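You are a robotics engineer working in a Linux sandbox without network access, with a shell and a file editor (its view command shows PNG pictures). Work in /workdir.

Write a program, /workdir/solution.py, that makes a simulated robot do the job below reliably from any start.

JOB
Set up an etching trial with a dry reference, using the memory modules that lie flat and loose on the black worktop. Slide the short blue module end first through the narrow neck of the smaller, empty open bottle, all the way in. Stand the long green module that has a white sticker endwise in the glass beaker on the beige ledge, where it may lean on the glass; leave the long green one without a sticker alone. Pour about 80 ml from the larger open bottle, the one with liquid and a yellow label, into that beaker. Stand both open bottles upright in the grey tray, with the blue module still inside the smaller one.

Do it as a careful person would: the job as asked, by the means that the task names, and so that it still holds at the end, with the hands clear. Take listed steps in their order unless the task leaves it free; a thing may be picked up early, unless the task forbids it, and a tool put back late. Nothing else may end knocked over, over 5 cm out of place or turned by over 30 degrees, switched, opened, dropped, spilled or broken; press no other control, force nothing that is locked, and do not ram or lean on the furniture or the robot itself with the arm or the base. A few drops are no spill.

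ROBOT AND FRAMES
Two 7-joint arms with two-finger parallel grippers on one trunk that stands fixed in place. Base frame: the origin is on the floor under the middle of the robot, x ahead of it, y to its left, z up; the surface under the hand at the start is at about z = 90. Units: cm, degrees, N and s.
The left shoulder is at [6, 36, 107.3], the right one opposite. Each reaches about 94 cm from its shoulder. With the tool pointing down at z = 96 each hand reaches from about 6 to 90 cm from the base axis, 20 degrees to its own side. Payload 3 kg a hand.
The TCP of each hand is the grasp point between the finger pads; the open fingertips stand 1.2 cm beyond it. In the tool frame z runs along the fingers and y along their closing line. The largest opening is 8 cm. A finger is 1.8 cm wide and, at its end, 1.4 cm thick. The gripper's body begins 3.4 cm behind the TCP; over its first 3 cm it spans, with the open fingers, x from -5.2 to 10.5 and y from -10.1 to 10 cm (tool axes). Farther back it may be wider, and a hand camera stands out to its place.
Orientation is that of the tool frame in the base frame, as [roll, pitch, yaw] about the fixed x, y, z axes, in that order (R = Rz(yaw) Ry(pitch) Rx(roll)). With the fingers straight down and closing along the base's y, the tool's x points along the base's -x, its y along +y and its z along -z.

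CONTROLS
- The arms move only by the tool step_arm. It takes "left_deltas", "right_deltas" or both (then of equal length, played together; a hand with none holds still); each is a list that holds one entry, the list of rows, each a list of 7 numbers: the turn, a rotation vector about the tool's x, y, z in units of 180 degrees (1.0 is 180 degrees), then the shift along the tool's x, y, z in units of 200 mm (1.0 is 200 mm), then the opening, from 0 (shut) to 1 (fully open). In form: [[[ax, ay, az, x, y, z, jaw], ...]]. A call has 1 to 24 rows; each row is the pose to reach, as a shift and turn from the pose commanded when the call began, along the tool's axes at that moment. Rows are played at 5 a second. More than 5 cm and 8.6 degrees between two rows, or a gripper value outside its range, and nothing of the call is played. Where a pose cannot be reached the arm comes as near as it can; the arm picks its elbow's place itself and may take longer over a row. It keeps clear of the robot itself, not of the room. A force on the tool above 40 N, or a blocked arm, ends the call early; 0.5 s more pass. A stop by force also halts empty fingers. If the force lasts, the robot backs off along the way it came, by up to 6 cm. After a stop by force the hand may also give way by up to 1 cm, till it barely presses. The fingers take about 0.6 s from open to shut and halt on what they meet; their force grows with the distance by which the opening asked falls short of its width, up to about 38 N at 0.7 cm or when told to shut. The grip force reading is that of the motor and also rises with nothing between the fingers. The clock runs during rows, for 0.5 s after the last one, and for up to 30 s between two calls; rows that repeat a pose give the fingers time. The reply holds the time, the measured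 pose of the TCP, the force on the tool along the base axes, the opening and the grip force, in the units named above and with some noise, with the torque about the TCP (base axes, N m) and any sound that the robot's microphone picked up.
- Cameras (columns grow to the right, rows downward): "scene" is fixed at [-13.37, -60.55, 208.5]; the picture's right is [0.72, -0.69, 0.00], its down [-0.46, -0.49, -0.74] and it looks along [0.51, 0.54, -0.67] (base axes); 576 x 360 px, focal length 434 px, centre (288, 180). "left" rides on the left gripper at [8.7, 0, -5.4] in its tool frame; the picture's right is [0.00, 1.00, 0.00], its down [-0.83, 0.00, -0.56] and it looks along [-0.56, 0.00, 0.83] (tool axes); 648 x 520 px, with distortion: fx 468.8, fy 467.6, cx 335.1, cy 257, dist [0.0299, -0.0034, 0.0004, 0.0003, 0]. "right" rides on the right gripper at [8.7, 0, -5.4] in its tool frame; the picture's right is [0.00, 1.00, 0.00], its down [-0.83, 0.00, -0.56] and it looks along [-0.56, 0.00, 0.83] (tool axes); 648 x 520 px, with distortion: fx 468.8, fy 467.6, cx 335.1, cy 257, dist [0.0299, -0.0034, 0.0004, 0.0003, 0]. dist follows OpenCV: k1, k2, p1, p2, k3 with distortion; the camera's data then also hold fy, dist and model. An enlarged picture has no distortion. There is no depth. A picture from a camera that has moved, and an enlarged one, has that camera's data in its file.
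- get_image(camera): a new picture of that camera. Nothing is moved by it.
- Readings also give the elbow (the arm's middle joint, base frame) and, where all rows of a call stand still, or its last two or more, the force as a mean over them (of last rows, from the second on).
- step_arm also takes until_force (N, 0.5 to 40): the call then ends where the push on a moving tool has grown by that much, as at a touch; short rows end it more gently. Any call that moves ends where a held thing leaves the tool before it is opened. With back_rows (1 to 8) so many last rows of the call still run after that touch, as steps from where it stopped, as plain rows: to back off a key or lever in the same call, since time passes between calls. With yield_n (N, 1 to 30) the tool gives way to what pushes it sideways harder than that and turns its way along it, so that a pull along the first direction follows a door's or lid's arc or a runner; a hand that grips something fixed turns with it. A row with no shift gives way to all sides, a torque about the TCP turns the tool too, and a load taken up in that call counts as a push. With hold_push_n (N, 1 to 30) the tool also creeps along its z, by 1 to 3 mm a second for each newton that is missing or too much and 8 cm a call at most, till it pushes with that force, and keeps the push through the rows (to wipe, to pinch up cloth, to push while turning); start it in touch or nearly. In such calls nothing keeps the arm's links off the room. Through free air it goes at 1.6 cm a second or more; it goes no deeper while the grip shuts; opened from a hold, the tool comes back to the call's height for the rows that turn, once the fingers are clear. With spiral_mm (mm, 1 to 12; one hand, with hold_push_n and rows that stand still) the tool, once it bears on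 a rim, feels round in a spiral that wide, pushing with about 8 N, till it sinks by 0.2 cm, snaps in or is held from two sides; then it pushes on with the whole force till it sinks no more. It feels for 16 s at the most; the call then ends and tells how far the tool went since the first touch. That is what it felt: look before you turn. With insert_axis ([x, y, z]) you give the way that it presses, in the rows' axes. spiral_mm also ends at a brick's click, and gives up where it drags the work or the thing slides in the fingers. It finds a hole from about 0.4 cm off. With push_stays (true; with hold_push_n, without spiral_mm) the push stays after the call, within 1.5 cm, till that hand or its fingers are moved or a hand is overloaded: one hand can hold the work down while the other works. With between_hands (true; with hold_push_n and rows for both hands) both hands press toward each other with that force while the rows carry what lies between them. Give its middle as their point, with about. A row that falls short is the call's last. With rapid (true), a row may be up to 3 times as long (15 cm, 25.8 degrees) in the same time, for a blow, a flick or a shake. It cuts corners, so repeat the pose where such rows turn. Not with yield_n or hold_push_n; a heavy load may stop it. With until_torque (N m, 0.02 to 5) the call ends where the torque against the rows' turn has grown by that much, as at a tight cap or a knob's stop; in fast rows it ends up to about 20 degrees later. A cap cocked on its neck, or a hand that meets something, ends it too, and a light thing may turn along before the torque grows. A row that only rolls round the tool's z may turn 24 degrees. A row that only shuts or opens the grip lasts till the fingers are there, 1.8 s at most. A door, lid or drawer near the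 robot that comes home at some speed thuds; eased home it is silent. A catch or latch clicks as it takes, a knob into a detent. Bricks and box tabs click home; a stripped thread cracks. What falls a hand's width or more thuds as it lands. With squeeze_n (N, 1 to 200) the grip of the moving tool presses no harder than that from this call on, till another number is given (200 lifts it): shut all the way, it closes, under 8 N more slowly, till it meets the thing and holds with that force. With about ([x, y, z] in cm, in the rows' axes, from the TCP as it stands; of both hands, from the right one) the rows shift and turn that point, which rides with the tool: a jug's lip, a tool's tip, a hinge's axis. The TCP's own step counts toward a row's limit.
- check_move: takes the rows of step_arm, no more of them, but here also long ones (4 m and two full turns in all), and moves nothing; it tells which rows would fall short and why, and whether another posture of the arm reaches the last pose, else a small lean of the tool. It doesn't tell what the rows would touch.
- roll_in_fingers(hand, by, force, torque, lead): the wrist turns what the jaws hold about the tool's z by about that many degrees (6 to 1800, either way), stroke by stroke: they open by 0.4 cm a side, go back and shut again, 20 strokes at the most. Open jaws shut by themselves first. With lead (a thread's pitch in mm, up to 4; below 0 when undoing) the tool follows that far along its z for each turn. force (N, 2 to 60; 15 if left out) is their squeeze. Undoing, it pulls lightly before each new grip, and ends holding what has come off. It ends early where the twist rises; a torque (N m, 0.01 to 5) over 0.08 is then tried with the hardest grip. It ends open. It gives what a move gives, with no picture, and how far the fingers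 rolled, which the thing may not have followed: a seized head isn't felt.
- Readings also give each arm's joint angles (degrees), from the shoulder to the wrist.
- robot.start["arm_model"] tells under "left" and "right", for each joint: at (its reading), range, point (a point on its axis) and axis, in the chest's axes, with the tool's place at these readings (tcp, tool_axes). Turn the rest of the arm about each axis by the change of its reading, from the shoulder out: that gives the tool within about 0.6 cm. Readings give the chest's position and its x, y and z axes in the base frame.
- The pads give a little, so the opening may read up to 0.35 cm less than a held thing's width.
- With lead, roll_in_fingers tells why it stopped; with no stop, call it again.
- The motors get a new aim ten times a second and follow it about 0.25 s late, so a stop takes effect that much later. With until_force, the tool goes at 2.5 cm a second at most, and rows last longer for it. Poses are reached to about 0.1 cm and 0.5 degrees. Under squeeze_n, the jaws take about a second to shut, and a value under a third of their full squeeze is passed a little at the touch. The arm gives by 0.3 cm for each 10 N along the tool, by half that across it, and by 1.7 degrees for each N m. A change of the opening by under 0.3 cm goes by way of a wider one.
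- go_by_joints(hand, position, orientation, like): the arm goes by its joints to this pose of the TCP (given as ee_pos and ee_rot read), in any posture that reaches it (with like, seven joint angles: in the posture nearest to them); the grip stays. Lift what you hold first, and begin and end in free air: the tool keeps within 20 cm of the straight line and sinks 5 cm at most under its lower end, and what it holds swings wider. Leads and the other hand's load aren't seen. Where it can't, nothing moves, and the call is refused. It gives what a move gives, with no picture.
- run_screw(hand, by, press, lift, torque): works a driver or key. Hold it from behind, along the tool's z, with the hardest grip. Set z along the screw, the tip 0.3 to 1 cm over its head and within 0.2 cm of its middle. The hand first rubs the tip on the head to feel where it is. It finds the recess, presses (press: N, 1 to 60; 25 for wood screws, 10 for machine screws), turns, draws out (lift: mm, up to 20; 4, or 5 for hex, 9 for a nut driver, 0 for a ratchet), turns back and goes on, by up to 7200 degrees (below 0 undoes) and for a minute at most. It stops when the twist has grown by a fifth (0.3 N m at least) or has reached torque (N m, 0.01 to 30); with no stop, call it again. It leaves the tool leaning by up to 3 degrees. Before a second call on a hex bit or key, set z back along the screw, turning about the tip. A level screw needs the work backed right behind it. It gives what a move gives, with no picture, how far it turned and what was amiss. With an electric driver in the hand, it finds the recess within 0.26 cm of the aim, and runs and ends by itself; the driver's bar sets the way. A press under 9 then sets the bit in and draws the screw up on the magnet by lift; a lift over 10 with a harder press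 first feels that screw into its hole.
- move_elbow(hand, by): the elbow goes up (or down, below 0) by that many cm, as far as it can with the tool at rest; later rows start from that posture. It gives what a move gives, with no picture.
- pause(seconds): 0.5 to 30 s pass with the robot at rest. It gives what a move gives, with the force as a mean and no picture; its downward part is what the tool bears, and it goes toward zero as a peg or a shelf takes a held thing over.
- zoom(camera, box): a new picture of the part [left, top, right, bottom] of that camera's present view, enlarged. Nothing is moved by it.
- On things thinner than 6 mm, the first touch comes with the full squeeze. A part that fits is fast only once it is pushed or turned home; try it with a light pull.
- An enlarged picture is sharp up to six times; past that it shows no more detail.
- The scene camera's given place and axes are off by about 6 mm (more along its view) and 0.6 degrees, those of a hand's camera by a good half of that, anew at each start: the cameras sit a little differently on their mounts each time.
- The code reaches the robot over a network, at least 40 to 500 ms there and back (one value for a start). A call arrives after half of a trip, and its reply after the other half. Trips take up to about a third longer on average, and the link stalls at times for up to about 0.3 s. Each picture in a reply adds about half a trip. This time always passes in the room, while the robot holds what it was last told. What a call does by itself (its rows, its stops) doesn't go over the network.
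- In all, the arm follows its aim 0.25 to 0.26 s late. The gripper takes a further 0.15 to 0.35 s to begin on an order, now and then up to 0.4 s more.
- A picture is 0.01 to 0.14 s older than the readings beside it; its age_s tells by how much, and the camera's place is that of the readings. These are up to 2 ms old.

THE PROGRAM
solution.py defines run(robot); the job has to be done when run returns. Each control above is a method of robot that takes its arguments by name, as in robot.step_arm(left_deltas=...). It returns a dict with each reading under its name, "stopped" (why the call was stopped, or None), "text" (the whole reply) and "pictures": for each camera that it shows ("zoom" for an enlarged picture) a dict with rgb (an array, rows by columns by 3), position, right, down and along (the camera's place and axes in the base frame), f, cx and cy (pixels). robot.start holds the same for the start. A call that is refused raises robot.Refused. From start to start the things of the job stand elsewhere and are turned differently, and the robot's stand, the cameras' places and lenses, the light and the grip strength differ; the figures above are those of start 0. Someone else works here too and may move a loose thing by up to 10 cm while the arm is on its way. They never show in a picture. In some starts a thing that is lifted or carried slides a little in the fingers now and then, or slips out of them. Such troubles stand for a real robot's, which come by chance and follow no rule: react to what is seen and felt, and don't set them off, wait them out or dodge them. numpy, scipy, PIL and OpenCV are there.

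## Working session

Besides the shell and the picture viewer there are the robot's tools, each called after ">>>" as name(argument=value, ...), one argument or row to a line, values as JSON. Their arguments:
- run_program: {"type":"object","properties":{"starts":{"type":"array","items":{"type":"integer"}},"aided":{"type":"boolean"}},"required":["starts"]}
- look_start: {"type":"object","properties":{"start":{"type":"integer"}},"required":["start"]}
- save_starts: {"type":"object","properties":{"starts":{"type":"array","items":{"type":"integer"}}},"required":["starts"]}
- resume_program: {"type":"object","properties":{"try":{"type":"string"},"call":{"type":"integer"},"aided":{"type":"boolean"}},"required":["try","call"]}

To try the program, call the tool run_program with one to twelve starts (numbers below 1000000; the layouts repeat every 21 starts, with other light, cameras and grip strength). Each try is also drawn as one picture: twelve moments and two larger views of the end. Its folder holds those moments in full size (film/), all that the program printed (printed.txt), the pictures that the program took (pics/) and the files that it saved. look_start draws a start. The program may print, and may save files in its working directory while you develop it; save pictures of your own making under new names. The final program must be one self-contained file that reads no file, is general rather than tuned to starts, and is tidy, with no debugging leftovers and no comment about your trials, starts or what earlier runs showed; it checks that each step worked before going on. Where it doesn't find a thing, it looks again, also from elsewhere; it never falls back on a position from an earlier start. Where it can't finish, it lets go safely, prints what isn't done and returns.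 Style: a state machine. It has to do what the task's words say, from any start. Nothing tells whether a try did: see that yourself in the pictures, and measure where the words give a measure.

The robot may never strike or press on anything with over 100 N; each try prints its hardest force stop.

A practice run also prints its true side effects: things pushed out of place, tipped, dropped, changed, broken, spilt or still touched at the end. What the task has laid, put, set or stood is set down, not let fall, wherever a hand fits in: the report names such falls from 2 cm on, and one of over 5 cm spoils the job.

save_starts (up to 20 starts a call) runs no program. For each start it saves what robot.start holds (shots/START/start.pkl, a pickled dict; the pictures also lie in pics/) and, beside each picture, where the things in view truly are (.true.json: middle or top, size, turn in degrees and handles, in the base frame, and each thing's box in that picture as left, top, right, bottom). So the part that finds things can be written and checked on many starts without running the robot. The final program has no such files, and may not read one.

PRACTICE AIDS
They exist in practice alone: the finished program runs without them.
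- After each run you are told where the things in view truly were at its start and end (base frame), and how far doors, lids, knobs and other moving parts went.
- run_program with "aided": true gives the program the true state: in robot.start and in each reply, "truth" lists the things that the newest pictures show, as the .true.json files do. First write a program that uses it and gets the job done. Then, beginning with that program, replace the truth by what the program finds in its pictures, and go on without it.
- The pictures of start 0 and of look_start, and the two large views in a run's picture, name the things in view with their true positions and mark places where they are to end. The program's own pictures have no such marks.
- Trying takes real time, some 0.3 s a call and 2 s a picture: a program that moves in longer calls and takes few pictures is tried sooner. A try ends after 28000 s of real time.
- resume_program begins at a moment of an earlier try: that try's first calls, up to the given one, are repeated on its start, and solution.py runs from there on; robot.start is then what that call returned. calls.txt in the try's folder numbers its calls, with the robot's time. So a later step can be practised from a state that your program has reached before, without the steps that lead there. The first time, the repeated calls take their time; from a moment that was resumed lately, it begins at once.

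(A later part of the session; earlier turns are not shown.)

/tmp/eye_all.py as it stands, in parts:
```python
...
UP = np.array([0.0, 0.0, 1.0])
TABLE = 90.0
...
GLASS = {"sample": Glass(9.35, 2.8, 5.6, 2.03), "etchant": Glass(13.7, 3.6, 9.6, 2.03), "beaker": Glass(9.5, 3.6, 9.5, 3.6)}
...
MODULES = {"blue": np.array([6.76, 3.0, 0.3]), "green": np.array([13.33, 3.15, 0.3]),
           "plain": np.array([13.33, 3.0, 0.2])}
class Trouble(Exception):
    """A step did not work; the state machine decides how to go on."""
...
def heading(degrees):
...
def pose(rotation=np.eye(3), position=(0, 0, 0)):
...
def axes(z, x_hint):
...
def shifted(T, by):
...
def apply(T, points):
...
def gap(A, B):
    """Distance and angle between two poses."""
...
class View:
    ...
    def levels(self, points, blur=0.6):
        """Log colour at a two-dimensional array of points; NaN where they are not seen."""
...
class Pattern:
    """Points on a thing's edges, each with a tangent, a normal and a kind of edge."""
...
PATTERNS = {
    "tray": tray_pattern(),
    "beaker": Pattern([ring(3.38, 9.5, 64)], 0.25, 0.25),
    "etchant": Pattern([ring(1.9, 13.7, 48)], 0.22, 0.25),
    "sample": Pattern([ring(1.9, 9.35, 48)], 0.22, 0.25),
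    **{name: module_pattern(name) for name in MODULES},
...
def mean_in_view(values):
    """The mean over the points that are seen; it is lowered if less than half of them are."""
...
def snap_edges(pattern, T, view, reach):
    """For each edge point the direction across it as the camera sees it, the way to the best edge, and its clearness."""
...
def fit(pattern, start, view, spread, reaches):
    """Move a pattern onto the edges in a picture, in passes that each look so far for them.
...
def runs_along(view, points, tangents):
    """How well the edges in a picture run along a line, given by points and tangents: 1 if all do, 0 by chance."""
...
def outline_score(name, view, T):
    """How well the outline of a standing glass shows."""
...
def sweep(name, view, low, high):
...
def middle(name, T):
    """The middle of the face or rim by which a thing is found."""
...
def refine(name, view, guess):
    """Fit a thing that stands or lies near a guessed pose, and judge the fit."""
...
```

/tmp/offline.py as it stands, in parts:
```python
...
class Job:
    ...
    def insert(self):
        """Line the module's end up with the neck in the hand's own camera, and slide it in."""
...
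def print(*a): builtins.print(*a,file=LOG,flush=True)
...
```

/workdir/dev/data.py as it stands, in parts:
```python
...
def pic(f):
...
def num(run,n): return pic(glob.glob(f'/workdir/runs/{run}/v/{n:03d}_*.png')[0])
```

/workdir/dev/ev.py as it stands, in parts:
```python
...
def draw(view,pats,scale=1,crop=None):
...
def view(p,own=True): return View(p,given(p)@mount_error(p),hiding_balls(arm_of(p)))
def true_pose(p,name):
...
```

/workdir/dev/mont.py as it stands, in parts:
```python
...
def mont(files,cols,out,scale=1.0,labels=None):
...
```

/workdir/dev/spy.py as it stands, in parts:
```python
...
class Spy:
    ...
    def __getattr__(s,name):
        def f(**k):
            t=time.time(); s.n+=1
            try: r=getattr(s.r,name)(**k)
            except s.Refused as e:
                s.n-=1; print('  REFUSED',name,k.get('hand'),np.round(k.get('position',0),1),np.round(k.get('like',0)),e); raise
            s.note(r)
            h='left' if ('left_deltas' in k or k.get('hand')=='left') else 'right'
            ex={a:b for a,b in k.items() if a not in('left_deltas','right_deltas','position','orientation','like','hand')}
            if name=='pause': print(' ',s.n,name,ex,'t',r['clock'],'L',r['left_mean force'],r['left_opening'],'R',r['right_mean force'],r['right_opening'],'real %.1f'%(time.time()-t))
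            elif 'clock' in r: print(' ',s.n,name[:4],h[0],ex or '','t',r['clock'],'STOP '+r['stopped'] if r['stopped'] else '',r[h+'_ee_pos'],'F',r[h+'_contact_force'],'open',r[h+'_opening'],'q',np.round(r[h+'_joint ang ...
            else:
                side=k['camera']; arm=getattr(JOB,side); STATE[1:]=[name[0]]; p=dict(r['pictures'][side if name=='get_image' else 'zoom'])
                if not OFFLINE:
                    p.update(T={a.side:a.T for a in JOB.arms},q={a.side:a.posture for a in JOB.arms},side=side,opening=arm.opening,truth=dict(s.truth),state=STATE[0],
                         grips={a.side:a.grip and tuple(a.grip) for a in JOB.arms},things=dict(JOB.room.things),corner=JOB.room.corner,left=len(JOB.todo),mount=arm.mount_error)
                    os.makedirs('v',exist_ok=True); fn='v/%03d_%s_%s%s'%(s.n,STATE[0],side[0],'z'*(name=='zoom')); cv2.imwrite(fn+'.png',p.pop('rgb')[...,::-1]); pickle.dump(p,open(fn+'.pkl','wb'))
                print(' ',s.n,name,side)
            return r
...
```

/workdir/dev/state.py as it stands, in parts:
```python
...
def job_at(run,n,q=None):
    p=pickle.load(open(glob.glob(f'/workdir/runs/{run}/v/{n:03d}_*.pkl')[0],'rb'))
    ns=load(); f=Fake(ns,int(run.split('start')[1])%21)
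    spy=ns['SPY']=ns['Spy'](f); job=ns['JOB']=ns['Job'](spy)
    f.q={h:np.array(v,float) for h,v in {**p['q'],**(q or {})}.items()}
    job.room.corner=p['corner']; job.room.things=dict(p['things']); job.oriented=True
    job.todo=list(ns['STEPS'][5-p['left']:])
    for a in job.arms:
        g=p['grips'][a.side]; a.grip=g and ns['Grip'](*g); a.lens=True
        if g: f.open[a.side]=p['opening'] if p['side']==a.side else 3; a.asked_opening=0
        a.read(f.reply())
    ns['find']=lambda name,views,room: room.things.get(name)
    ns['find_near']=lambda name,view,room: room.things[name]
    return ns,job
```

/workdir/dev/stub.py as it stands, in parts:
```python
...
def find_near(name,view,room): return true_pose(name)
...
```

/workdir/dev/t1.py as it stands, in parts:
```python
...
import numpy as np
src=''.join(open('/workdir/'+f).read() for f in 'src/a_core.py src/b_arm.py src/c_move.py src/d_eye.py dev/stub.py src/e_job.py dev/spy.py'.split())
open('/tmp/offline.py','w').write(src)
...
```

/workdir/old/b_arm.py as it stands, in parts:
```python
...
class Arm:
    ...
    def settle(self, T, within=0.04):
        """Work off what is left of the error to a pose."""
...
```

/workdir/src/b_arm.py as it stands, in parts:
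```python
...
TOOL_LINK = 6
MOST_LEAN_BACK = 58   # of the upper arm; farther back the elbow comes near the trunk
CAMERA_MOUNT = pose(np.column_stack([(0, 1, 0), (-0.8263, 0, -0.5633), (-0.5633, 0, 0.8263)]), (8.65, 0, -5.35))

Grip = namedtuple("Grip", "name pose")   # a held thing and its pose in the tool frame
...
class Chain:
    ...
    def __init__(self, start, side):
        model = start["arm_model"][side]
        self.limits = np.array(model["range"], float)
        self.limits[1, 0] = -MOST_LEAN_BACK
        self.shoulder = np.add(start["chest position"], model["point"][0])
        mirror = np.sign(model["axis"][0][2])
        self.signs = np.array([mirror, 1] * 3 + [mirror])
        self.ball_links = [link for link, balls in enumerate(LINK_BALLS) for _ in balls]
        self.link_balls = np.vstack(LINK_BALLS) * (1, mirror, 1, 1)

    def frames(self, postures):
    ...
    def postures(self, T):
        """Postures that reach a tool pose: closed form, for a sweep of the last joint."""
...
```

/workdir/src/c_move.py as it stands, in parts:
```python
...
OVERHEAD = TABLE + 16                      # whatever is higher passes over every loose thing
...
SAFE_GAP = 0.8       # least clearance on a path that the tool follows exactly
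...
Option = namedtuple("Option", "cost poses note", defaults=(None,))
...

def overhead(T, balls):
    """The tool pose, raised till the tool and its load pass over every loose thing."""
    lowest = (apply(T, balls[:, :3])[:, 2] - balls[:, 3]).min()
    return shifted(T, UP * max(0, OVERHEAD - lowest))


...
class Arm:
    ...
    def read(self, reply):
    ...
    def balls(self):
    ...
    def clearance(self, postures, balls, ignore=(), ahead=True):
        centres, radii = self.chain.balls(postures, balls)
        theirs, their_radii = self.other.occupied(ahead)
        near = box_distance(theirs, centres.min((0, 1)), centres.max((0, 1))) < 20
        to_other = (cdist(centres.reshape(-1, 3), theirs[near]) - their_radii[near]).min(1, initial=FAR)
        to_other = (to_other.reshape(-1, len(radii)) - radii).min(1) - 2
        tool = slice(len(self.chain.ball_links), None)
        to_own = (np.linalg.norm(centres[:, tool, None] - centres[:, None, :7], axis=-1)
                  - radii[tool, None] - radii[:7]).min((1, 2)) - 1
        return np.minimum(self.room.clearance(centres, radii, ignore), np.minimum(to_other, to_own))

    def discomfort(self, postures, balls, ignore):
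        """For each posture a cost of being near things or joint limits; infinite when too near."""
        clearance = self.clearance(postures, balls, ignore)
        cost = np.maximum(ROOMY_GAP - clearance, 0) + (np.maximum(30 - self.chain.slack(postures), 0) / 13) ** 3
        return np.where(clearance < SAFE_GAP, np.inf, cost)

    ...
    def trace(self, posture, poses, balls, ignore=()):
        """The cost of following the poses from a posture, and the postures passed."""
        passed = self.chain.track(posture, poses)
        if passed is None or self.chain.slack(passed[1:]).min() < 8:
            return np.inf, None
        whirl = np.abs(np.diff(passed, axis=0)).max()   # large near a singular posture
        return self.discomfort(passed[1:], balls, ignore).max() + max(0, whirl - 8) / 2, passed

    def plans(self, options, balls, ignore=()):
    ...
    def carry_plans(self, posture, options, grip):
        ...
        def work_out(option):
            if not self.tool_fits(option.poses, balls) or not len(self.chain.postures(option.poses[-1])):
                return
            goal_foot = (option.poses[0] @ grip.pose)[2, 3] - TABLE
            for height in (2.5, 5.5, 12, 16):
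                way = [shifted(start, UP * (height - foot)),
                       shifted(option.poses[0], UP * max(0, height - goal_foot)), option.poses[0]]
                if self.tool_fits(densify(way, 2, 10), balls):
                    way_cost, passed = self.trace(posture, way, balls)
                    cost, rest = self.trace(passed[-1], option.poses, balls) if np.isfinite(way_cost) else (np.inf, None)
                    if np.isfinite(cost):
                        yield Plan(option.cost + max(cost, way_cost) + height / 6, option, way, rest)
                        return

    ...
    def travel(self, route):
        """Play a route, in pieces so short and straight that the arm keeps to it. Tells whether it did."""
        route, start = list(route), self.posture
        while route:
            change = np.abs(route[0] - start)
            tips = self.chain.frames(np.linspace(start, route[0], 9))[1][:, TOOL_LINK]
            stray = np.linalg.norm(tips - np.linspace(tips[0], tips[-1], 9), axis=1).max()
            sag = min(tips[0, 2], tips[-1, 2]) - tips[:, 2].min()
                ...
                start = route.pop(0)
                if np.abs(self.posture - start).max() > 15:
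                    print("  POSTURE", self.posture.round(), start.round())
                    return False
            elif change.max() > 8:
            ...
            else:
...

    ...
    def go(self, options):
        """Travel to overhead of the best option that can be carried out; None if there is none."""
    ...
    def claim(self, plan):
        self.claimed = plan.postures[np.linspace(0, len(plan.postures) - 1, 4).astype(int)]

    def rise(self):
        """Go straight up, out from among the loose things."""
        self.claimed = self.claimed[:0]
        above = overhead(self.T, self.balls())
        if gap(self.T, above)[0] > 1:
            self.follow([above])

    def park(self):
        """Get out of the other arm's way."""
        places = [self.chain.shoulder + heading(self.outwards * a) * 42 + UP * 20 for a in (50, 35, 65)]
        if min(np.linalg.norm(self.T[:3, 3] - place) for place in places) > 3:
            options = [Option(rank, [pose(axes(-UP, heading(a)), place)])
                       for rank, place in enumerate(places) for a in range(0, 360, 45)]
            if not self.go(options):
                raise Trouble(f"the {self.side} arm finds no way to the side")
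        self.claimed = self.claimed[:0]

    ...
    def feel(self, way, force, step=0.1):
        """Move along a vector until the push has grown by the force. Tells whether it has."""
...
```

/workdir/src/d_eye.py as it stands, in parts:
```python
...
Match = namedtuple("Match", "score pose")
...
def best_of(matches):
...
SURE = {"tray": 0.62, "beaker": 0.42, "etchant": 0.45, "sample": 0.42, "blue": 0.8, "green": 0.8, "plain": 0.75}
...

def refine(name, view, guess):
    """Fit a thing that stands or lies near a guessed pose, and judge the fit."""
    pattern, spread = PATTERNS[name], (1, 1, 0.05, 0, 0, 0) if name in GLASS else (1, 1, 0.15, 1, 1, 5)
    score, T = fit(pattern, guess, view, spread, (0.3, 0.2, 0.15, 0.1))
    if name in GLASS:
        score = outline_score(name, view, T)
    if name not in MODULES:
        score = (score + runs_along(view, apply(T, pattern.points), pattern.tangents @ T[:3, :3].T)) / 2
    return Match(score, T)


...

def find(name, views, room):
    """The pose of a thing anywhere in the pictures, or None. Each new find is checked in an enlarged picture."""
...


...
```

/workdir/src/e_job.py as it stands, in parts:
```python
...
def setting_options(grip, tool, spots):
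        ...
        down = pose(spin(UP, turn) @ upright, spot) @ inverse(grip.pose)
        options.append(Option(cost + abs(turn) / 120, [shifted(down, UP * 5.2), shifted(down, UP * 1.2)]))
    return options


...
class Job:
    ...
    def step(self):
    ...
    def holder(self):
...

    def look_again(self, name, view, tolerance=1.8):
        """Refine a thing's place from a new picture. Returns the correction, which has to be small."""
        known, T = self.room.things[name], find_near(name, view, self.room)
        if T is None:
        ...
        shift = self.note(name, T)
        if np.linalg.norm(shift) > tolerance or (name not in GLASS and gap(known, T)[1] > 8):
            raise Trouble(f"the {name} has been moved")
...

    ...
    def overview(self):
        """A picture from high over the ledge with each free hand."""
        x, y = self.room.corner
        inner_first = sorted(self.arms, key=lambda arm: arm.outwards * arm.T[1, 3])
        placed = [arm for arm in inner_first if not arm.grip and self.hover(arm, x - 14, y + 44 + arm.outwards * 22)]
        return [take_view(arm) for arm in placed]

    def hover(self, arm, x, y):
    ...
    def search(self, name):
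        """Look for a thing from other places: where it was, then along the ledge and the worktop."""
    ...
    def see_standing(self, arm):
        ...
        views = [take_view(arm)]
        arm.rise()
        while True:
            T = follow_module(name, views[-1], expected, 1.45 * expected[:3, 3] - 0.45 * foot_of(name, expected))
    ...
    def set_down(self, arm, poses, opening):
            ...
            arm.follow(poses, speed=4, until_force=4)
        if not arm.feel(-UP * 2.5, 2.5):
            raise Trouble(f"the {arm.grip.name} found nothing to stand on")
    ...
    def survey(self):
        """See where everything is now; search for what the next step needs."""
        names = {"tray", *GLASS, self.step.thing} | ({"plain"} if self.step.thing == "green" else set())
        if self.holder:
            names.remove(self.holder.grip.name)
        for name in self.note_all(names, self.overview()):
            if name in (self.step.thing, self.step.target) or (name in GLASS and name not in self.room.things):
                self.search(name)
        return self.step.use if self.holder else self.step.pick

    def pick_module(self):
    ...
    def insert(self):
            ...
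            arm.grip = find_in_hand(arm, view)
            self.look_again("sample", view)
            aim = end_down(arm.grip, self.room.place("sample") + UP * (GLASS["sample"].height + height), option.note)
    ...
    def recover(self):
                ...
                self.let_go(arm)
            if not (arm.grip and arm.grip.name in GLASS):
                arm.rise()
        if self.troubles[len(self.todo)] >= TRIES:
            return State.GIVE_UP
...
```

```bash
cd /workdir && grep -n -B14 -A75 'STAND: the right arm stopped' runs/018_start115/log.txt | cut -c1-185 | grep -v -E 'still|POSTURE'
```

```text
94-  63 go_b r  t 139.2  [63.57, -4.44, 107.34] F [0.0, 0.1, 0.3] open 8.02 q [56, 12, -36, 113, 65, 49, 81] 
95-  64 get_image right
96-  near green 0.93 [-0.02 -0.   -0.1 ]
97-  65 step r  t 142.2  [63.73, -4.52, 94.69] F [0.2, 0.0, 0.6] open 4.59 q [51, 25, -30, 114, 79, 47, 66] 
98-  66 get_image right
99-  near green 0.93 [-0.   -0.   -0.03]
100-  67 step r  t 144.3  [63.53, -4.45, 92.23] F [-0.3, 0.1, -0.6] open 4.59 q [50, 27, -29, 114, 82, 46, 63] 
101-  68 step r {'until_force': 2.0} t 148.8 STOP stopped in row 20 (right hand): the force on the tool changed by as much as was asked; the commanded pose now lies on the row's line, a
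102-  69 step r  t 150.3  [63.47, -4.44, 91.52] F [-0.2, 0.0, 1.4] open 2.99 q [51, 28, -30, 114, 84, 47, 62] 
103-  70 step r  t 152.1  [63.39, -4.49, 93.67] F [-0.6, 0.0, 0.7] open 2.99 q [52, 26, -31, 114, 81, 47, 64] 
104-  71 get_image right
105-  module 0.95 [ 0.04  0.01 -0.03] [-1.31 -0.22 -0.45]
106-== stand real 284
107-  72 step r  t 154.3 STOP stopped in row 8 (right hand): the held thing left the tool; the commanded pose is now the measured one [63.36, -4.41, 105.92] F [-0.5, -0.8, 0.7] open 0.0
108:STAND: the right arm stopped: stopped in row 8 (right hand): the held thing left the tool; the commanded pose is now the measured one
109-== recover real 287
110-  73 step r  t 156.1  [63.4, -4.36, 105.86] F [-0.9, 0.5, 0.1] open 7.98 q [54, 13, -33, 113, 65, 48, 80] 
111-  74 step r  t 157.0  [63.38, -4.42, 107.25] F [-0.4, 0.7, 0.0] open 7.98 q [54, 12, -33, 113, 63, 49, 82] 
112-== survey real 289
113-  75 go_b r  t 159.2  [55.98, -2.22, 115.44] F [0.2, 0.4, 0.2] open 7.98 q [55, -1, -28, 115, 40, 56, 28] 
114-  76 go_b r  t 161.2  [49.33, -4.0, 122.96] F [0.2, -0.3, 0.1] open 7.98 q [51, -14, -19, 116, 18, 63, -26] 
115-  77 go_b r  t 163.2  [44.25, -8.97, 130.35] F [-0.4, -0.7, -0.3] open 7.98 q [50, -28, -12, 118, -5, 70, -80] 
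116-  78 go_b r  t 165.2  [39.82, -16.19, 138.7] F [0.9, -0.3, -0.4] open 7.98 q [50, -41, -5, 119, -28, 77, -134] 
117-  79 go_b l  t 167.5  [47.59, 54.02, 129.43] F [0.4, -1.2, 0.2] open 4.6 q [20, -11, -35, 94, -12, 108, -25] 
118-  80 go_b l  t 169.0  [48.06, 27.77, 132.67] F [0.3, -0.5, 1.2] open 4.6 q [40, 7, -35, 70, 8, 138, 7] 
119-  81 get_image right
120-  82 get_image left
127-== pick_module real 312
128-  83 go_b l  t 177.1  [43.47, 55.59, 125.75] F [-0.4, 0.9, 0.1] open 4.6 q [14, -13, -36, 100, -6, 110, -37] 
129-  84 go_b l  t 178.8  [32.94, 68.13, 127.29] F [0.7, 0.0, -0.2] open 4.6 q [-6, -30, -32, 113, -16, 93, -80] 
130-  85 go_b r  t 181.4  [41.0, -32.21, 142.51] F [-0.1, -0.2, 0.0] open 7.98 q [27, -46, -8, 116, -17, 80, -119] 
131-  86 go_b r  t 183.1  [30.5, -59.12, 136.37] F [0.5, 0.4, 0.5] open 7.98 q [-8, -40, -20, 109, -13, 102, -78] 
132-  87 go_b r  t 185.0  [32.88, -68.2, 127.29] F [0.0, -0.6, -0.5] open 7.98 q [-6, -30, -32, 113, -16, 93, -80] 
133-  88 go_b r  t 196.5  [25.25, -19.73, 134.72] F [-0.3, -0.6, -0.2] open 7.98 q [21, -42, 8, 113, 8, 117, -43] 
134-  89 go_b r  t 199.6  [45.62, -4.92, 123.54] F [-0.5, 0.6, -1.2] open 7.98 q [9, -15, 18, 113, 29, 79, 22] 
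135-  90 go_b r  t 201.9  [63.44, -4.39, 107.27] F [0.1, 0.1, 0.2] open 7.98 q [-1, 11, 26, 114, 52, 41, 87] 
136-  91 get_image right
137-  near green 0.92 [-0.04 -0.52  0.02]
138-  92 step r  t 204.8  [63.32, -4.97, 94.52] F [0.3, 0.6, 0.0] open 4.61 q [-2, 23, 29, 117, 58, 30, 74] 
139-  93 get_image right
140-  near green 0.95 [ 0.03  0.01 -0.  ]
141-  94 step r  t 206.6  [63.45, -4.8, 92.37] F [0.2, 0.0, 0.7] open 4.61 q [-2, 26, 29, 116, 60, 27, 71] 
142-  95 step r {'until_force': 2.0} t 212.1 STOP stopped in row 24 (right hand): the force on the tool changed by as much as was asked; the commanded pose now lies on the row's line, a
143-  96 step r  t 213.6  [63.68, -4.92, 91.53] F [0.2, -0.3, 0.2] open 3.02 q [-2, 27, 29, 116, 61, 27, 69] 
144-  97 step r  t 215.4  [63.54, -4.91, 93.54] F [0.2, -0.2, 0.2] open 3.02 q [-2, 25, 29, 116, 60, 28, 71] 
145-  98 get_image right
146-  module 0.94 [ 0.06 -0.2  -0.04] [-1.27 -0.69  0.78]
147-== stand real 387
148-  99 step r  t 217.7  [63.56, -4.77, 108.43] F [-0.6, 0.4, 0.5] open 3.02 q [-2, 10, 26, 114, 51, 42, 89] 
149-  100 go_b r  t 220.8  [63.25, -9.08, 119.52] F [0.5, 0.1, -1.1] open 3.02 q [1, 0, 23, 108, 11, 51, 89] 
150-  101 go_b r  t 222.7  [51.44, 7.53, 117.88] F [0.0, -1.0, -0.6] open 3.02 q [13, 0, 34, 109, -20, 51, 86] 
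151-  102 go_b r  t 224.3  [34.75, 21.07, 118.72] F [0.2, 0.2, 0.1] open 3.02 q [26, 1, 45, 111, -50, 51, 84] 
153-  103 go_b r  t 225.6  [34.78, 21.04, 118.73] F [-0.1, 0.6, 0.1] open 3.02 q [26, 1, 45, 111, -50, 52, 84] 
155-  104 go_b r  t 227.0  [34.78, 21.04, 118.73] F [0.5, 0.2, -0.1] open 3.02 q [26, 1, 45, 111, -50, 52, 84] 
157-  105 go_b r  t 228.9  [56.93, 4.55, 118.2] F [0.1, -0.2, -0.5] open 3.02 q [9, 3, 30, 106, -6, 48, 82] 
158-  106 go_b r  t 230.8  [63.35, -4.96, 108.48] F [0.8, -0.4, -0.4] open 3.02 q [-22, 12, 47, 115, 44, 40, 94] 
159-  107 step r {'until_force': 4} t 238.3  [63.51, -4.87, 92.7] F [-0.3, 0.3, 1.2] open 3.02 q [-17, 30, 45, 118, 46, 22, 80] 
160-  108 step r {'until_force': 2.5} t 241.8 STOP stopped in row 14 (right hand): the force on the tool changed by as much as was asked; the commanded pose now lies on the row's line, 
161-  109 step r  t 243.3  [63.55, -4.85, 91.57] F [-0.2, 0.3, -0.6] open 6.03 q [-16, 32, 44, 118, 46, 21, 79] 
162-  110 step r  t 245.1  [63.55, -4.82, 95.45] F [-0.3, 0.6, -1.0] open 6.03 q [-17, 27, 45, 118, 46, 25, 83] 
163-  111 step r  t 246.9  [63.36, -5.01, 107.3] F [0.3, -0.8, -0.4] open 6.03 q [-19, 13, 44, 115, 45, 39, 92] 
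164-STAND: there is no way to the beaker with this grasp
165-== recover real 443
166-== survey real 443
167-  112 go_b r  t 249.1  [56.86, -2.22, 113.42] F [0.0, 0.3, -0.1] open 6.03 q [-11, -1, 40, 116, 28, 48, 35] 
168-  113 go_b r  t 251.2  [50.32, -3.04, 121.65] F [-0.2, -1.1, 0.0] open 6.03 q [12, -14, 22, 118, 11, 57, -22] 
169-  114 go_b r  t 253.4  [44.32, -7.73, 130.88] F [0.4, 0.5, 0.1] open 6.03 q [28, -27, 10, 118, -7, 66, -80] 
170-  115 go_b r  t 255.5  [39.85, -16.19, 138.72] F [-0.4, -0.9, -0.1] open 6.03 q [43, -40, -2, 119, -24, 76, -137] 
171-  116 go_b l  t 257.3  [39.73, 58.47, 126.26] F [-0.3, 0.2, -0.4] open 4.6 q [7, -13, -32, 100, -9, 115, -40] 
172-  117 go_b l  t 259.2  [48.24, 27.55, 132.67] F [-0.4, -0.6, 0.5] open 4.6 q [39, 8, -34, 70, 8, 138, 7] 
173-  118 get_image right
174-  119 get_image left
181-== pick_module real 469
182-  120 go_b l  t 267.7  [22.27, 72.79, 116.09] F [-0.2, -0.9, 0.0] open 4.6 q [-5, -21, -51, 116, -15, 102, -75] 
183-  121 go_b l  t 269.1  [33.04, 68.13, 127.25] F [-0.1, -0.2, 0.6] open 4.6 q [-5, -30, -32, 113, -16, 93, -80] 
```

```bash
cd /workdir && cat /tmp/v.py; cat dev/mont.py dev/set.py; ls runs/018_start118/v | grep insert | grep png | head -3; for n in 105 106 108 112 115 122 125; do ls runs/018_start$n/v | grep insert | grep png | tr '\n' ' '; echo; done
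```

```text
import sys; sys.path.insert(0,'dev')
from ev import *
ims=[];lab=[]
for a in sys.argv[2:]:
    run,n,name=a.split(':'); p=num(run,int(n)); v=view(p); T=true_pose(p,name)
    pat=PATTERNS[name]; sub=Pattern([np.c_[pat.points,pat.tangents,pat.normals,pat.kinds][::6]],pat.width,pat.contrast)
    size=2*np.linalg.norm(pat.points[:,:2],axis=1).max()/v.pixel_size(middle(name,T)); sc=min(3,170/size)
    ims.append(draw(v,[(sub,T)],sc,400)); lab.append('%s %s %.2f'%(n,name,refine(name,v,T).score))
mont(ims,4,'viz/'+sys.argv[1]+'.png',1,lab)
import cv2,numpy as np,sys
def mont(files,cols,out,scale=1.0,labels=None):
    ims=[cv2.imread(f) if isinstance(f,str) else f for f in files]
    h=max(i.shape[0] for i in ims); w=max(i.shape[1] for i in ims)
    rows=(len(ims)+cols-1)//cols
    M=np.zeros((rows*h,cols*w,3),np.uint8)
    for k,i in enumerate(ims):
        i=i.copy()
        if labels: cv2.putText(i,str(labels[k]),(5,20),0,0.7,(0,0,255),2)
        M[k//cols*h:k//cols*h+i.shape[0],k%cols*w:k%cols*w+i.shape[1]]=i
    if scale!=1: M=cv2.resize(M,None,fx=scale,fy=scale,interpolation=cv2.INTER_AREA if scale<1 else cv2.INTER_CUBIC)
    cv2.imwrite(out,M)
if __name__=='__main__':
    for c in ['left','right','scene']:
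        for j,r in enumerate([range(0,6),range(6,12),range(12,18),range(18,24)]):
            mont([f'shots/{s}/pics/000_{c}.png' for s in r],3,f'viz/{c}{j}.png',1,list(r))
"""Cases: pictures in which a standing glass is in view, with its true pose."""
from ev import *
def cases(name,runs='01[345]_*'):
    out=[]; seen=[]
    for f in sorted(glob.glob(f'/workdir/runs/{runs}/v/*.pkl')):
        p=pickle.load(open(f,'rb'))
        if NAMES[name] not in p['truth'] or p['state']=='orient' or any(g and g[0]==name for g in p.get('grips',{}).values()): continue
        p=pic(f); T=true_pose(p,name)
        if T[2,3]>91: continue
        v=view(p); L=v.levels(apply(T,PATTERNS[name].points)[None])
        if np.isfinite(L).mean()<0.7: continue
        key=np.r_[v.position,v.focal[0]/50,T[:2,3]]
        if any(np.abs(key-k).max()<0.7 for k in seen): continue
        seen.append(key); out.append((f.split('runs/')[1].replace('/v/',':').replace('.pkl',''),v,T,p))
    return out
035_insert_l.png
053_insert_l.png
070_insert_l.png
036_insert_r.png 038_insert_r.png 040_insert_r.png 042_insert_r.png 049_insert_r.png 
053_insert_r.png 055_insert_r.png 057_insert_r.png 059_insert_r.png 066_insert_r.png 
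036_insert_l.png 038_insert_l.png 040_insert_l.png 047_insert_l.png 
044_insert_l.png 046_insert_l.png 048_insert_l.png 055_insert_l.png 
035_insert_l.png 037_insert_l.png 039_insert_l.png 046_insert_l.png 
034_insert_l.png 036_insert_l.png 038_insert_l.png 045_insert_l.png 
035_insert_l.png 037_insert_l.png 039_insert_l.png 046_insert_l.png 050_insert_lz.png 
```

```bash
cd /workdir && export OMP_NUM_THREADS=1; cat > /tmp/d6.py <<'E'
import sys; sys.path.insert(0,'dev')
from ev import *
ims=[];lab=[]
for a in sys.argv[2:]:
    run,n=a.split(':'); name='sample'; p=num('018_start'+run,int(n)); v=view(p); T=true_pose(p,name)
    pat=PATTERNS[name]; sub=Pattern([np.c_[pat.points,pat.tangents,pat.normals,pat.kinds][::6]],pat.width,pat.contrast)
    m=refine(name,v,T); T2=m.pose
    ims.append(draw(v,[(sub,T2)],1.0,420)); lab.append('%s %.2f o%.2f r%.2f'%(a,m.score,outline_score(name,v,T2),runs_along(v,apply(T2,pat.points),pat.tangents)))
    print(lab[-1],(T2-T)[:3,3],'snap %.2f'%mean_in_view(snap_edges(pat,T2,v,0.08)[2]))
mont(ims,3,'viz/'+sys.argv[1]+'.png',1,lab)
E
python /tmp/d6.py g 118:35 125:35 125:39 108:36 112:48 122:38
```

```text
118:35 0.36 o0.19 r0.54 [ 0.07  0.21 -0.05] snap 0.58
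125:35 0.46 o0.24 r0.69 [ 0.03  0.18 -0.02] snap 0.70
125:39 0.49 o0.40 r0.59 [0.07 0.29 0.01] snap 0.38
108:36 0.52 o0.42 r0.62 [-0.01  0.09 -0.04] snap 0.60
112:48 0.51 o0.42 r0.60 [-0.07  0.37  0.01] snap 0.40
122:38 0.68 o0.64 r0.72 [-0.07  0.22 -0.02] snap 0.67
```

View /workdir/viz/g.png

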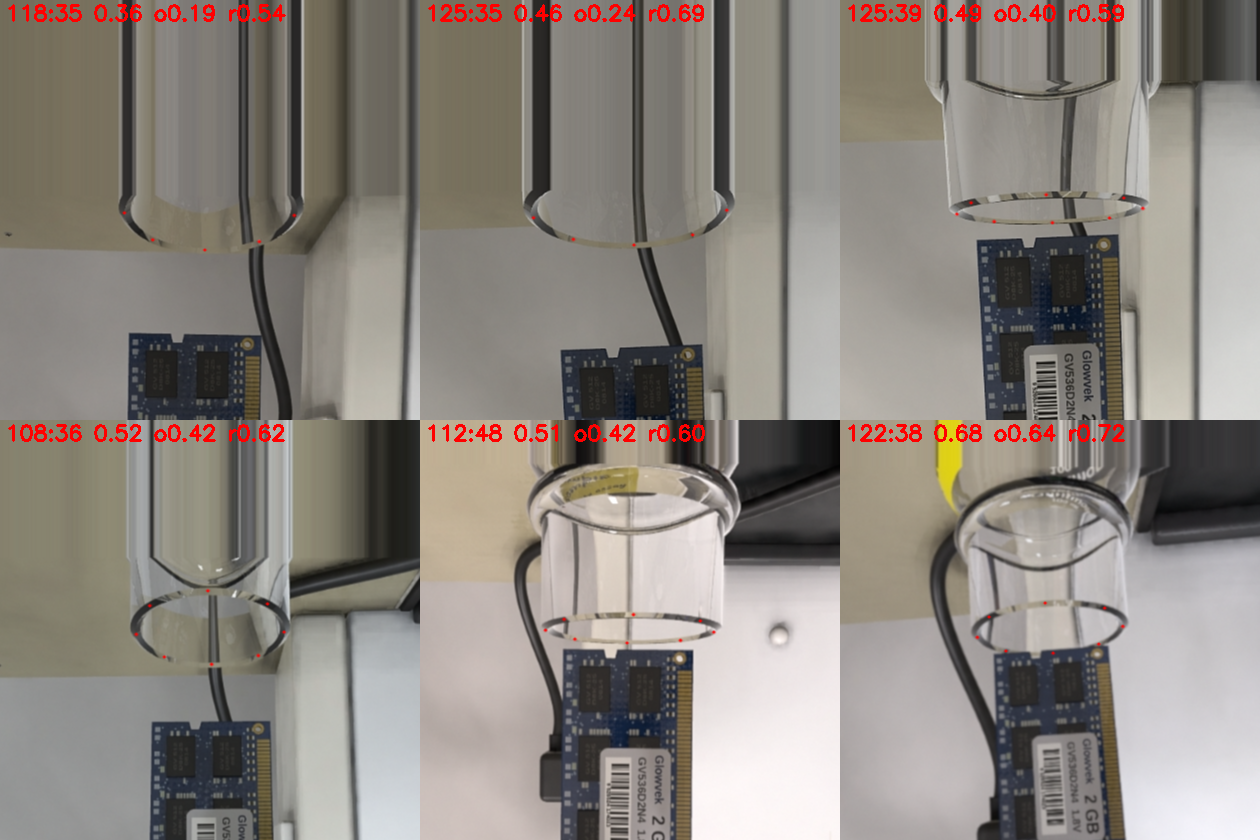

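```bash
cd /workdir && export OMP_NUM_THREADS=1; cat > /tmp/d7.py <<'E'
import sys; sys.path.insert(0,'dev')
from ev import *
name='sample'; pat=PATTERNS[name]
def rim(v,T):
    T=fit(pat,T,v,(1,1,.05,0,0,0),(0.3,0.2,0.15,0.1)).pose
    return runs_along(v,apply(T,pat.points),pat.tangents),T
for f in sorted(glob.glob('runs/01[58]_*/v/*_insert_?.pkl')):
    p=pic(f)
    if not any(p['grips'].values()) or '118' in f and '035' not in f: continue
    v=view(p); T=true_pose(p,name); s,T2=rim(v,T)
    seen=np.isfinite(v.levels(apply(T2,pat.points)[None])).mean()
    found=[X for _,X in sweep(name,v,T[:2,3]-11,T[:2,3]+11)]
    R=[rim(v,X) for X in found[:12]]; far=[(round(float(a),2),(X-T2)[:2,3].round(1).tolist()) for a,X in R if gap(X,T2)[0]>1]
    near=[(round(float(a),2),(X-T2)[:2,3].round(1).tolist()) for a,X in R if gap(X,T2)[0]<=1]
    print(f[5:17],f[-16:-4],'d %.0f h %.1f seen %.2f rim %.2f out %.2f'%(np.linalg.norm(v.position-middle(name,T)),v.position[2]-99.35,seen,s,outline_score(name,v,T2)),(T2-T)[:2,3],'near',sorted(near)[::-1][:2],'far',sorted(far)[::-1][:2])
E
timeout 550 python /tmp/d7.py
```

```text
015_start105 041_insert_r d 13 h 5.9 seen 1.00 rim 0.65 out 0.47 [-0.02  0.15] near [(0.65, [-0.0, -0.0])] far [(0.58, [3.7, 2.0]), (0.27, [0.8, -11.6])]
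015_start105 043_insert_r d 13 h 4.4 seen 1.00 rim 0.74 out 0.66 [-0.02  0.12] near [(0.74, [0.0, 0.0])] far [(0.47, [3.7, 3.7]), (0.46, [3.8, 4.7])]
015_start105 045_insert_r d 12 h 4.0 seen 1.00 rim 0.73 out 0.62 [-0.02  0.13] near [(0.73, [-0.0, 0.0])] far [(0.55, [3.6, 4.4]), (0.4, [3.6, 5.2])]
015_start105 047_insert_r d 13 h 3.9 seen 1.00 rim 0.74 out 0.63 [-0.01  0.13] near [(0.74, [0.0, 0.0])] far [(0.54, [3.5, 4.5]), (0.4, [3.7, 5.4])]
015_start108 045_insert_l d 13 h 6.3 seen 1.00 rim 0.62 out 0.42 [-0.01  0.08] near [(0.62, [0.0, 0.0])] far [(0.53, [2.9, 2.4]), (0.52, [7.0, 1.1])]
015_start108 047_insert_l d 13 h 5.0 seen 1.00 rim 0.57 out 0.58 [0.01 0.1 ] near [(0.57, [-0.0, -0.0])] far [(0.41, [2.8, 5.5]), (0.38, [5.0, 2.6])]
015_start108 049_insert_l d 12 h 4.5 seen 1.00 rim 0.68 out 0.68 [-0.01  0.08] near [(0.68, [-0.0, 0.0])] far [(0.46, [2.8, 6.1]), (0.41, [5.0, 3.2])]
015_start110 036_insert_l d 13 h 6.0 seen 1.00 rim 0.58 out 0.44 [-0.01  0.06] near [(0.58, [0.0, -0.0])] far [(0.39, [6.0, -4.0]), (0.17, [0.6, -8.3])]
015_start110 038_insert_l d 12 h 4.8 seen 1.00 rim 0.59 out 0.63 [-0.05  0.05] near [(0.59, [-0.0, 0.0])] far [(0.3, [4.8, -2.3]), (0.3, [2.9, 2.5])]
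015_start110 040_insert_l d 12 h 4.1 seen 1.00 rim 0.54 out 0.64 [-0.03  0.06] near [(0.53, [0.0, 0.0])] far [(0.27, [2.8, 2.7]), (0.19, [5.2, -0.2])]
018_start105 036_insert_r d 13 h 5.7 seen 1.00 rim 0.70 out 0.51 [-0.02  0.15] near [(0.7, [-0.0, 0.0])] far [(0.57, [3.8, 2.2]), (0.54, [3.8, 2.3])]
018_start105 038_insert_r d 13 h 4.6 seen 1.00 rim 0.74 out 0.67 [0.01 0.14] near [(0.74, [-0.0, -0.0])] far [(0.56, [3.6, 3.7]), (0.51, [3.7, 4.3])]
018_start105 040_insert_r d 13 h 4.1 seen 1.00 rim 0.76 out 0.63 [-0.03  0.19] near [(0.76, [-0.0, -0.0])] far [(0.55, [3.4, 4.4]), (0.43, [3.5, 5.0])]
018_start105 042_insert_r d 13 h 4.0 seen 1.00 rim 0.75 out 0.58 [-0.02  0.16] near [(0.75, [-0.0, -0.0])] far [(0.59, [3.4, 4.6]), (0.43, [3.5, 5.3])]
018_start106 053_insert_r d 14 h 6.7 seen 1.00 rim 0.64 out 0.43 [-0.07  0.12] near [(0.64, [0.0, 0.0])] far [(0.59, [9.6, -2.6]), (0.42, [6.0, 0.8])]
018_start106 055_insert_r d 13 h 4.9 seen 1.00 rim 0.57 out 0.67 [-0.03  0.12] near [(0.57, [-0.0, -0.0]), (0.57, [-0.0, -0.0])] far [(0.6, [7.9, -0.5]), (0.27, [4.6, -2.4])]
018_start106 057_insert_r d 13 h 4.7 seen 1.00 rim 0.67 out 0.70 [-0.05  0.17] near [(0.67, [-0.0, 0.0])] far [(0.63, [7.7, -0.1]), (0.32, [4.7, 2.2])]
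018_start106 059_insert_r d 13 h 4.6 seen 1.00 rim 0.68 out 0.65 [-0.05  0.16] near [(0.68, [-0.0, 0.0])] far [(0.6, [7.7, -0.1]), (0.32, [2.8, 2.4])]
018_start108 036_insert_l d 13 h 5.8 seen 1.00 rim 0.62 out 0.42 [-0.01  0.09] near [(0.62, [0.0, 0.0])] far [(0.45, [6.4, 2.3]), (0.27, [1.9, -0.9])]
018_start108 038_insert_l d 13 h 4.7 seen 1.00 rim 0.59 out 0.60 [-0.01  0.06] near [(0.59, [-0.0, 0.0]), (0.59, [-0.0, -0.0])] far [(0.18, [5.8, 4.2]), (-0.03, [2.0, 0.4])]
018_start108 040_insert_l d 12 h 4.1 seen 1.00 rim 0.67 out 0.68 [-0.01  0.06] near [(0.67, [0.0, 0.0]), (0.67, [0.0, 0.0])] far [(0.43, [4.6, 3.3]), (0.32, [5.2, 0.7])]
018_start112 044_insert_l d 12 h 3.8 seen 1.00 rim 0.70 out 0.50 [-0.08  0.2 ] near [(0.7, [0.0, -0.0])] far [(0.67, [3.3, 3.5]), (-0.03, [-2.0, -3.0])]
018_start112 046_insert_l d 11 h 2.4 seen 1.00 rim 0.64 out 0.51 [-0.05  0.17] near [(0.64, [-0.0, -0.0]), (0.63, [0.0, -0.0])] far [(0.44, [3.0, 5.3]), (0.18, [1.0, -10.5])]
018_start112 048_insert_l d 11 h 1.7 seen 1.00 rim 0.60 out 0.42 [-0.07  0.37] near [(0.6, [-0.0, -0.0]), (0.59, [-0.0, 0.0])] far []
018_start115 035_insert_l d 13 h 6.2 seen 1.00 rim 0.65 out 0.47 [-0.06  0.2 ] near [(0.65, [0.0, 0.0])] far [(0.24, [-0.1, -8.6]), (0.23, [3.7, -0.1])]
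018_start115 037_insert_l d 12 h 4.8 seen 1.00 rim 0.63 out 0.60 [-0.07  0.2 ] near [(0.62, [0.0, 0.0])] far [(0.35, [2.9, 1.7]), (0.2, [-2.9, 2.5])]
018_start115 039_insert_l d 12 h 4.2 seen 1.00 rim 0.54 out 0.59 [-0.06  0.25] near [(0.54, [-0.0, 0.0])] far [(0.3, [-2.4, 2.9]), (0.28, [3.4, 2.3])]
018_start118 035_insert_l d 12 h 5.1 seen 0.65 rim 0.54 out 0.19 [0.07 0.21] near [(0.56, [-0.0, -0.0])] far [(0.27, [-3.6, -0.7]), (0.03, [1.4, -10.2])]
018_start122 034_insert_l d 13 h 6.1 seen 1.00 rim 0.84 out 0.59 [-0.09  0.22] near [(0.84, [0.0, -0.0])] far [(0.27, [-1.0, 0.3]), (0.24, [0.4, -9.4])]
018_start122 036_insert_l d 13 h 4.6 seen 1.00 rim 0.79 out 0.70 [-0.1   0.22] near [(0.79, [0.0, -0.0])] far [(0.09, [-1.0, -1.8]), (0.06, [0.2, 3.5])]
018_start122 038_insert_l d 13 h 4.1 seen 1.00 rim 0.72 out 0.64 [-0.07  0.22] near [(0.72, [-0.0, 0.0])] far [(0.31, [2.4, 2.9]), (0.2, [3.1, 2.3])]
018_start125 035_insert_l d 11 h 3.5 seen 0.71 rim 0.69 out 0.24 [0.03 0.18] near [(0.69, [0.0, 0.0])] far [(0.02, [2.2, -3.4])]
018_start125 037_insert_l d 10 h 1.8 seen 1.00 rim 0.52 out 0.43 [0.07 0.34] near [(0.52, [-0.0, 0.0]), (0.52, [-0.0, -0.0])] far [(-0.33, [4.5, -12.6])]
018_start125 039_insert_l d 10 h 1.4 seen 1.00 rim 0.59 out 0.40 [0.07 0.29] near [(0.59, [0.0, 0.0]), (0.58, [0.0, -0.0])] far [(0.07, [0.3, -8.6]), (0.05, [1.8, -2.8])]
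```

```bash
cd /workdir && python - <<'E'
def edit(p,*pairs):
    s=open(p).read()
    for a,b in pairs:
        assert s.count(a)==1,(p,a,s.count(a))
        s=s.replace(a,b)
    open(p,'w').write(s)
open('dev/edit.py','w').write('''def edit(p,*pairs):
    p='/workdir/src/'+p; s=open(p).read()
    for a,b in pairs:
        assert s.count(a)==1,(p,a,s.count(a))
        s=s.replace(a,b)
    open(p,'w').write(s)
''')
edit('src/b_arm.py',
('''MOST_LEAN_BACK = 58   # of the upper arm; farther back the elbow comes near the trunk
''','''MOST_LEAN_BACK = 58   # of the upper arm; farther back the elbow comes near the trunk
MOST_TWIST = 105      # of the upper arm; beyond that go_by_joints may choose a posture of its own
'''),
('''        self.limits[1, 0] = -MOST_LEAN_BACK
''','''        self.limits[1, 0], self.limits[2] = -MOST_LEAN_BACK, (-MOST_TWIST, MOST_TWIST)
'''))
edit('src/c_move.py',
('''        to_other = (to_other.reshape(-1, len(radii)) - radii).min(1) - 2
''','''        to_other = (to_other.reshape(-1, len(radii)) - radii).min(1) / 2 - 1
'''),
('''    def discomfort(self, postures, balls, ignore):
        """For each posture a cost of being near things or joint limits; infinite when too near."""
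        clearance = self.clearance(postures, balls, ignore)
''','''    def discomfort(self, postures, balls, ignore, least=SAFE_GAP):
        """For each posture a cost of being near things or joint limits; infinite when nearer than the least gap."""
        clearance = self.clearance(postures, balls, ignore)
'''),
('''np.where(clearance < SAFE_GAP, np.inf, cost)''','''np.where(clearance < least, np.inf, cost)'''),
('''        whirl = np.abs(np.diff(passed, axis=0)).max()   # large near a singular posture
        return self.discomfort(passed[1:], balls, ignore).max() + max(0, whirl - 8) / 2, passed
''','''        least = min(SAFE_GAP, self.clearance(passed[:1], balls, ignore)[0] - 0.1)
        whirl = np.abs(np.diff(passed, axis=0)).max()   # large near a singular posture
        return self.discomfort(passed[1:], balls, ignore, least).max() + max(0, whirl - 8) / 2, passed
'''),
('''option, way, rest)''','''option, way, np.vstack([passed, rest]))'''),
('''                if np.abs(self.posture - start).max() > 15:
''','''                if np.abs(np.diff(self.chain.frames([self.posture, start])[1], axis=0)).max() > 5:
'''),
('''        self.claimed = plan.postures[np.linspace(0, len(plan.postures) - 1, 4).astype(int)]
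''','''        self.claimed = plan.postures[::-3]
'''),
('''        """Get out of the other arm's way."""''','''        """Get out of the other arm's way, if there is a way."""'''),
('''            options = [Option(rank, [pose(axes(-UP, heading(a)), place)])
                       for rank, place in enumerate(places) for a in range(0, 360, 45)]
            if not self.go(options):
                raise Trouble(f"the {self.side} arm finds no way to the side")
''','''            self.go([Option(rank, [pose(axes(-UP, heading(a)), place)])
                     for rank, place in enumerate(places) for a in range(0, 360, 45)])
'''))
edit('src/d_eye.py',
('''def refine(name, view, guess):
    """Fit a thing that stands or lies near a guessed pose, and judge the fit."""
    pattern, spread = PATTERNS[name], (1, 1, 0.05, 0, 0, 0) if name in GLASS else (1, 1, 0.15, 1, 1, 5)
    score, T = fit(pattern, guess, view, spread, (0.3, 0.2, 0.15, 0.1))
    if name in GLASS:
        score = outline_score(name, view, T)
    if name not in MODULES:
        score = (score + runs_along(view, apply(T, pattern.points), pattern.tangents @ T[:3, :3].T)) / 2
    return Match(score, T)
''','''def settle(name, view, guess):
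    """Fit a thing that stands or lies near a guessed pose."""
    spread = (1, 1, 0.15, 1, 1, 5) if name in MODULES else (1, 1, 0.04, 0, 0, 5 * (name == "tray"))
    return fit(PATTERNS[name], guess, view, spread, (0.3, 0.2, 0.15, 0.1))


def rim_score(name, view, T):
    return runs_along(view, apply(T, PATTERNS[name].points), PATTERNS[name].tangents @ T[:3, :3].T)


def refine(name, view, guess):
    """Fit a thing near a guessed pose, and judge the fit by all that should show of it."""
    score, T = settle(name, view, guess)
    if name in GLASS:
        score = outline_score(name, view, T)
    return Match(score if name in MODULES else (score + rim_score(name, view, T)) / 2, T)
'''),
('''def find(name, views, room):''','''def find_neck(name, view, room):
    """The pose of a bottle close under the hand, of which little more than the rim is in view; or None."""
    fits = [settle(name, view, shifted(room.things[name], (x, y, 0))).pose for x, y in product((0, -0.6, 0.6), repeat=2)]
    score, T = best_of(Match(rim_score(name, view, T), T) for T in fits)
    print("  near neck %.2f" % score, (T - room.things[name])[:3, 3])
    return T if score > SURE[name] else None


def find(name, views, room):'''))
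edit('src/e_job.py',
('''[shifted(down, UP * 5.2), shifted(down, UP * 1.2)]''','''[shifted(down, UP * 5.2), shifted(down, UP * 2.2)]'''),
('''    def look_again(self, name, view, tolerance=1.8):''','''    def look_again(self, name, view, finder=find_near):'''),
('''self.room.things[name], find_near(name, view, self.room)''','''self.room.things[name], finder(name, view, self.room)'''),
('''np.linalg.norm(shift) > tolerance or''','''np.linalg.norm(shift) > 1.8 or'''),
('''            self.look_again("sample", view)''','''            self.look_again("sample", view, find_neck)'''),
('''arm.feel(-UP * 2.5, 2.5)''','''arm.feel(-UP * 3.5, 2.5)'''),
('''        names = {"tray", *GLASS, self.step.thing} | ({"plain"} if self.step.thing == "green" else set())
        if self.holder:
            names.remove(self.holder.grip.name)
''','''        if self.holder:
            self.search(self.step.target)
            return self.step.use
        names = {"tray", *GLASS, self.step.thing} | ({"plain"} if self.step.thing == "green" else set())
'''),
('''        return self.step.use if self.holder else self.step.pick
''','''        return self.step.pick
'''),
('''        placed = [arm for arm in inner_first if not arm.grip and self.hover(arm, x - 14, y + 44 + arm.outwards * 22)]
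''','''        placed = [arm for arm in inner_first if self.hover(arm, x - 14, y + 44 + arm.outwards * 22)]
'''),
('''with each free hand."""''','''with each hand."""'''),
('''            if not (arm.grip and arm.grip.name in GLASS):
                arm.rise()
''','''            arm.rise()
'''))
edit('src/c_move.py',
('''        """Go straight up, out from among the loose things."""
        self.claimed = self.claimed[:0]
        above = overhead(self.T, self.balls())
''','''        """Go straight up, out from among the loose things; with a bottle only out of the tray."""
        self.claimed = self.claimed[:0]
        above = overhead(self.T, self.balls(), TABLE + 5.5 if self.grip and self.grip.name in GLASS else OVERHEAD)
'''),
('''def overhead(T, balls):
    """The tool pose, raised till the tool and its load pass over every loose thing."""''','''def overhead(T, balls, height=OVERHEAD):
    """The tool pose, raised till all of the tool and its load is above a height."""'''),
('''max(0, OVERHEAD - lowest)''','''max(0, height - lowest)'''))
s=open('dev/stub.py').read()
s+='def find_neck(name,view,room): return true_pose(name)\n'
open('dev/stub.py','w').write(s)
s=open('dev/state.py').read()
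s=s.replace("a.asked_opening=0","a.asked_opening=0; a.held_opening=f.open[a.side]")
open('dev/state.py','w').write(s)
s=open('dev/spy.py').read()
s=s.replace("""'q',np.round(r[h+'_joint angles']).astype(int).tolist(),""","""'q',np.round(r[h+'_joint angles']).astype(int).tolist(),'dev %.0f'%np.abs(np.subtract(k['like'],r[h+'_joint angles'])).max() if 'like' in k else '',""")
open('dev/spy.py','w').write(s)
E
cat > dev/all.sh <<'E'
#!/bin/sh
cd /workdir; export OMP_NUM_THREADS=1
timeout 570 python dev/t1.py 0 1 2 3 4 5 6 7 8 9 > /tmp/a.txt 2>&1 &
timeout 570 python dev/t1.py 10 11 12 13 14 15 16 17 18 19 20 > /tmp/b.txt 2>&1; wait; cat /tmp/a.txt /tmp/b.txt | sed 's/<The job is done.>/OK/'
E
chmod +x dev/all.sh; dev/all.sh
```

```text
(no output)
```

```bash
cd /workdir && export OMP_NUM_THREADS=1; sed -i 's/python dev/python -u dev/g' dev/all.sh; (time timeout 280 python -u dev/t1.py 0 1) > /tmp/a.txt 2>&1 & (time timeout 280 python -u dev/t1.py 10 11) 2>&1; wait; cat /tmp/a.txt
```

```text
10 |pi l c3.0 y72 p45 s30 |in l c1.2 y-90 p45 s55 |pi r c3.7 y81 p45 s39 |st r c3.3 y0 p65 s21 |pi l c1.2 y-135 p20 s56 |po l c2.9 y-135 p20 tw-30 h2 s29 |st l c4.6 y-164 p20 h16 s42 |pi r c1.4 y-120 p90 s20 |st r c2.7 y-119 p90 h2 s21 <The job is done.> <END real 54> go 68
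11 |pi r c2.8 y72 p45 s30 |in r c2.3 y75 p45 s34 |pi l c3.3 y81 p45 s24 |st <STAND: there is no way to the beaker with this grasp> |re |pi l c3.3 y81 p45 s24 |st <STAND: there is no way to the beaker with this grasp> |re |pi l c3.3 y81 p45 s24 |st <STAND: there is no way to the beaker with this grasp> |re |pi l c3.3 y81 p45 s24 |st <STAND: there is no way to the beaker with this grasp> |re |pi l c3.3 y81 p45 s24 |st <STAND: there is no way to the beaker with this grasp> |re |pi l c3.3 y81 p45 s24 |st <STAND: there is no way to the beaker with this grasp> |re |gi <Not done: the green module into the beaker; 80 ml into the beaker; the large bottle into the tray; the small bottle into the tray> <END real 89> go 115

real	2m25.963s
user	2m23.270s
sys	0m0.315s
0 |pi r c3.9 y72 p45 s31 |in r c3.6 y-89 p45 s14 |pi r c3.8 y81 p45 s38 |st r c2.7 y-14 p65 s22 |pi r c1.5 y14 p20 s56 |po r c2.9 y-14 p20 tw0 h2 s48 |st r c3.1 y-59 p20 h6 s22 |pi r c0.7 y-120 p90 s50 |st r c4.3 y-120 p90 h2 s24 <The job is done.> <END real 56> go 62

real	4m40.021s
user	4m36.028s
sys	0m0.394s
```

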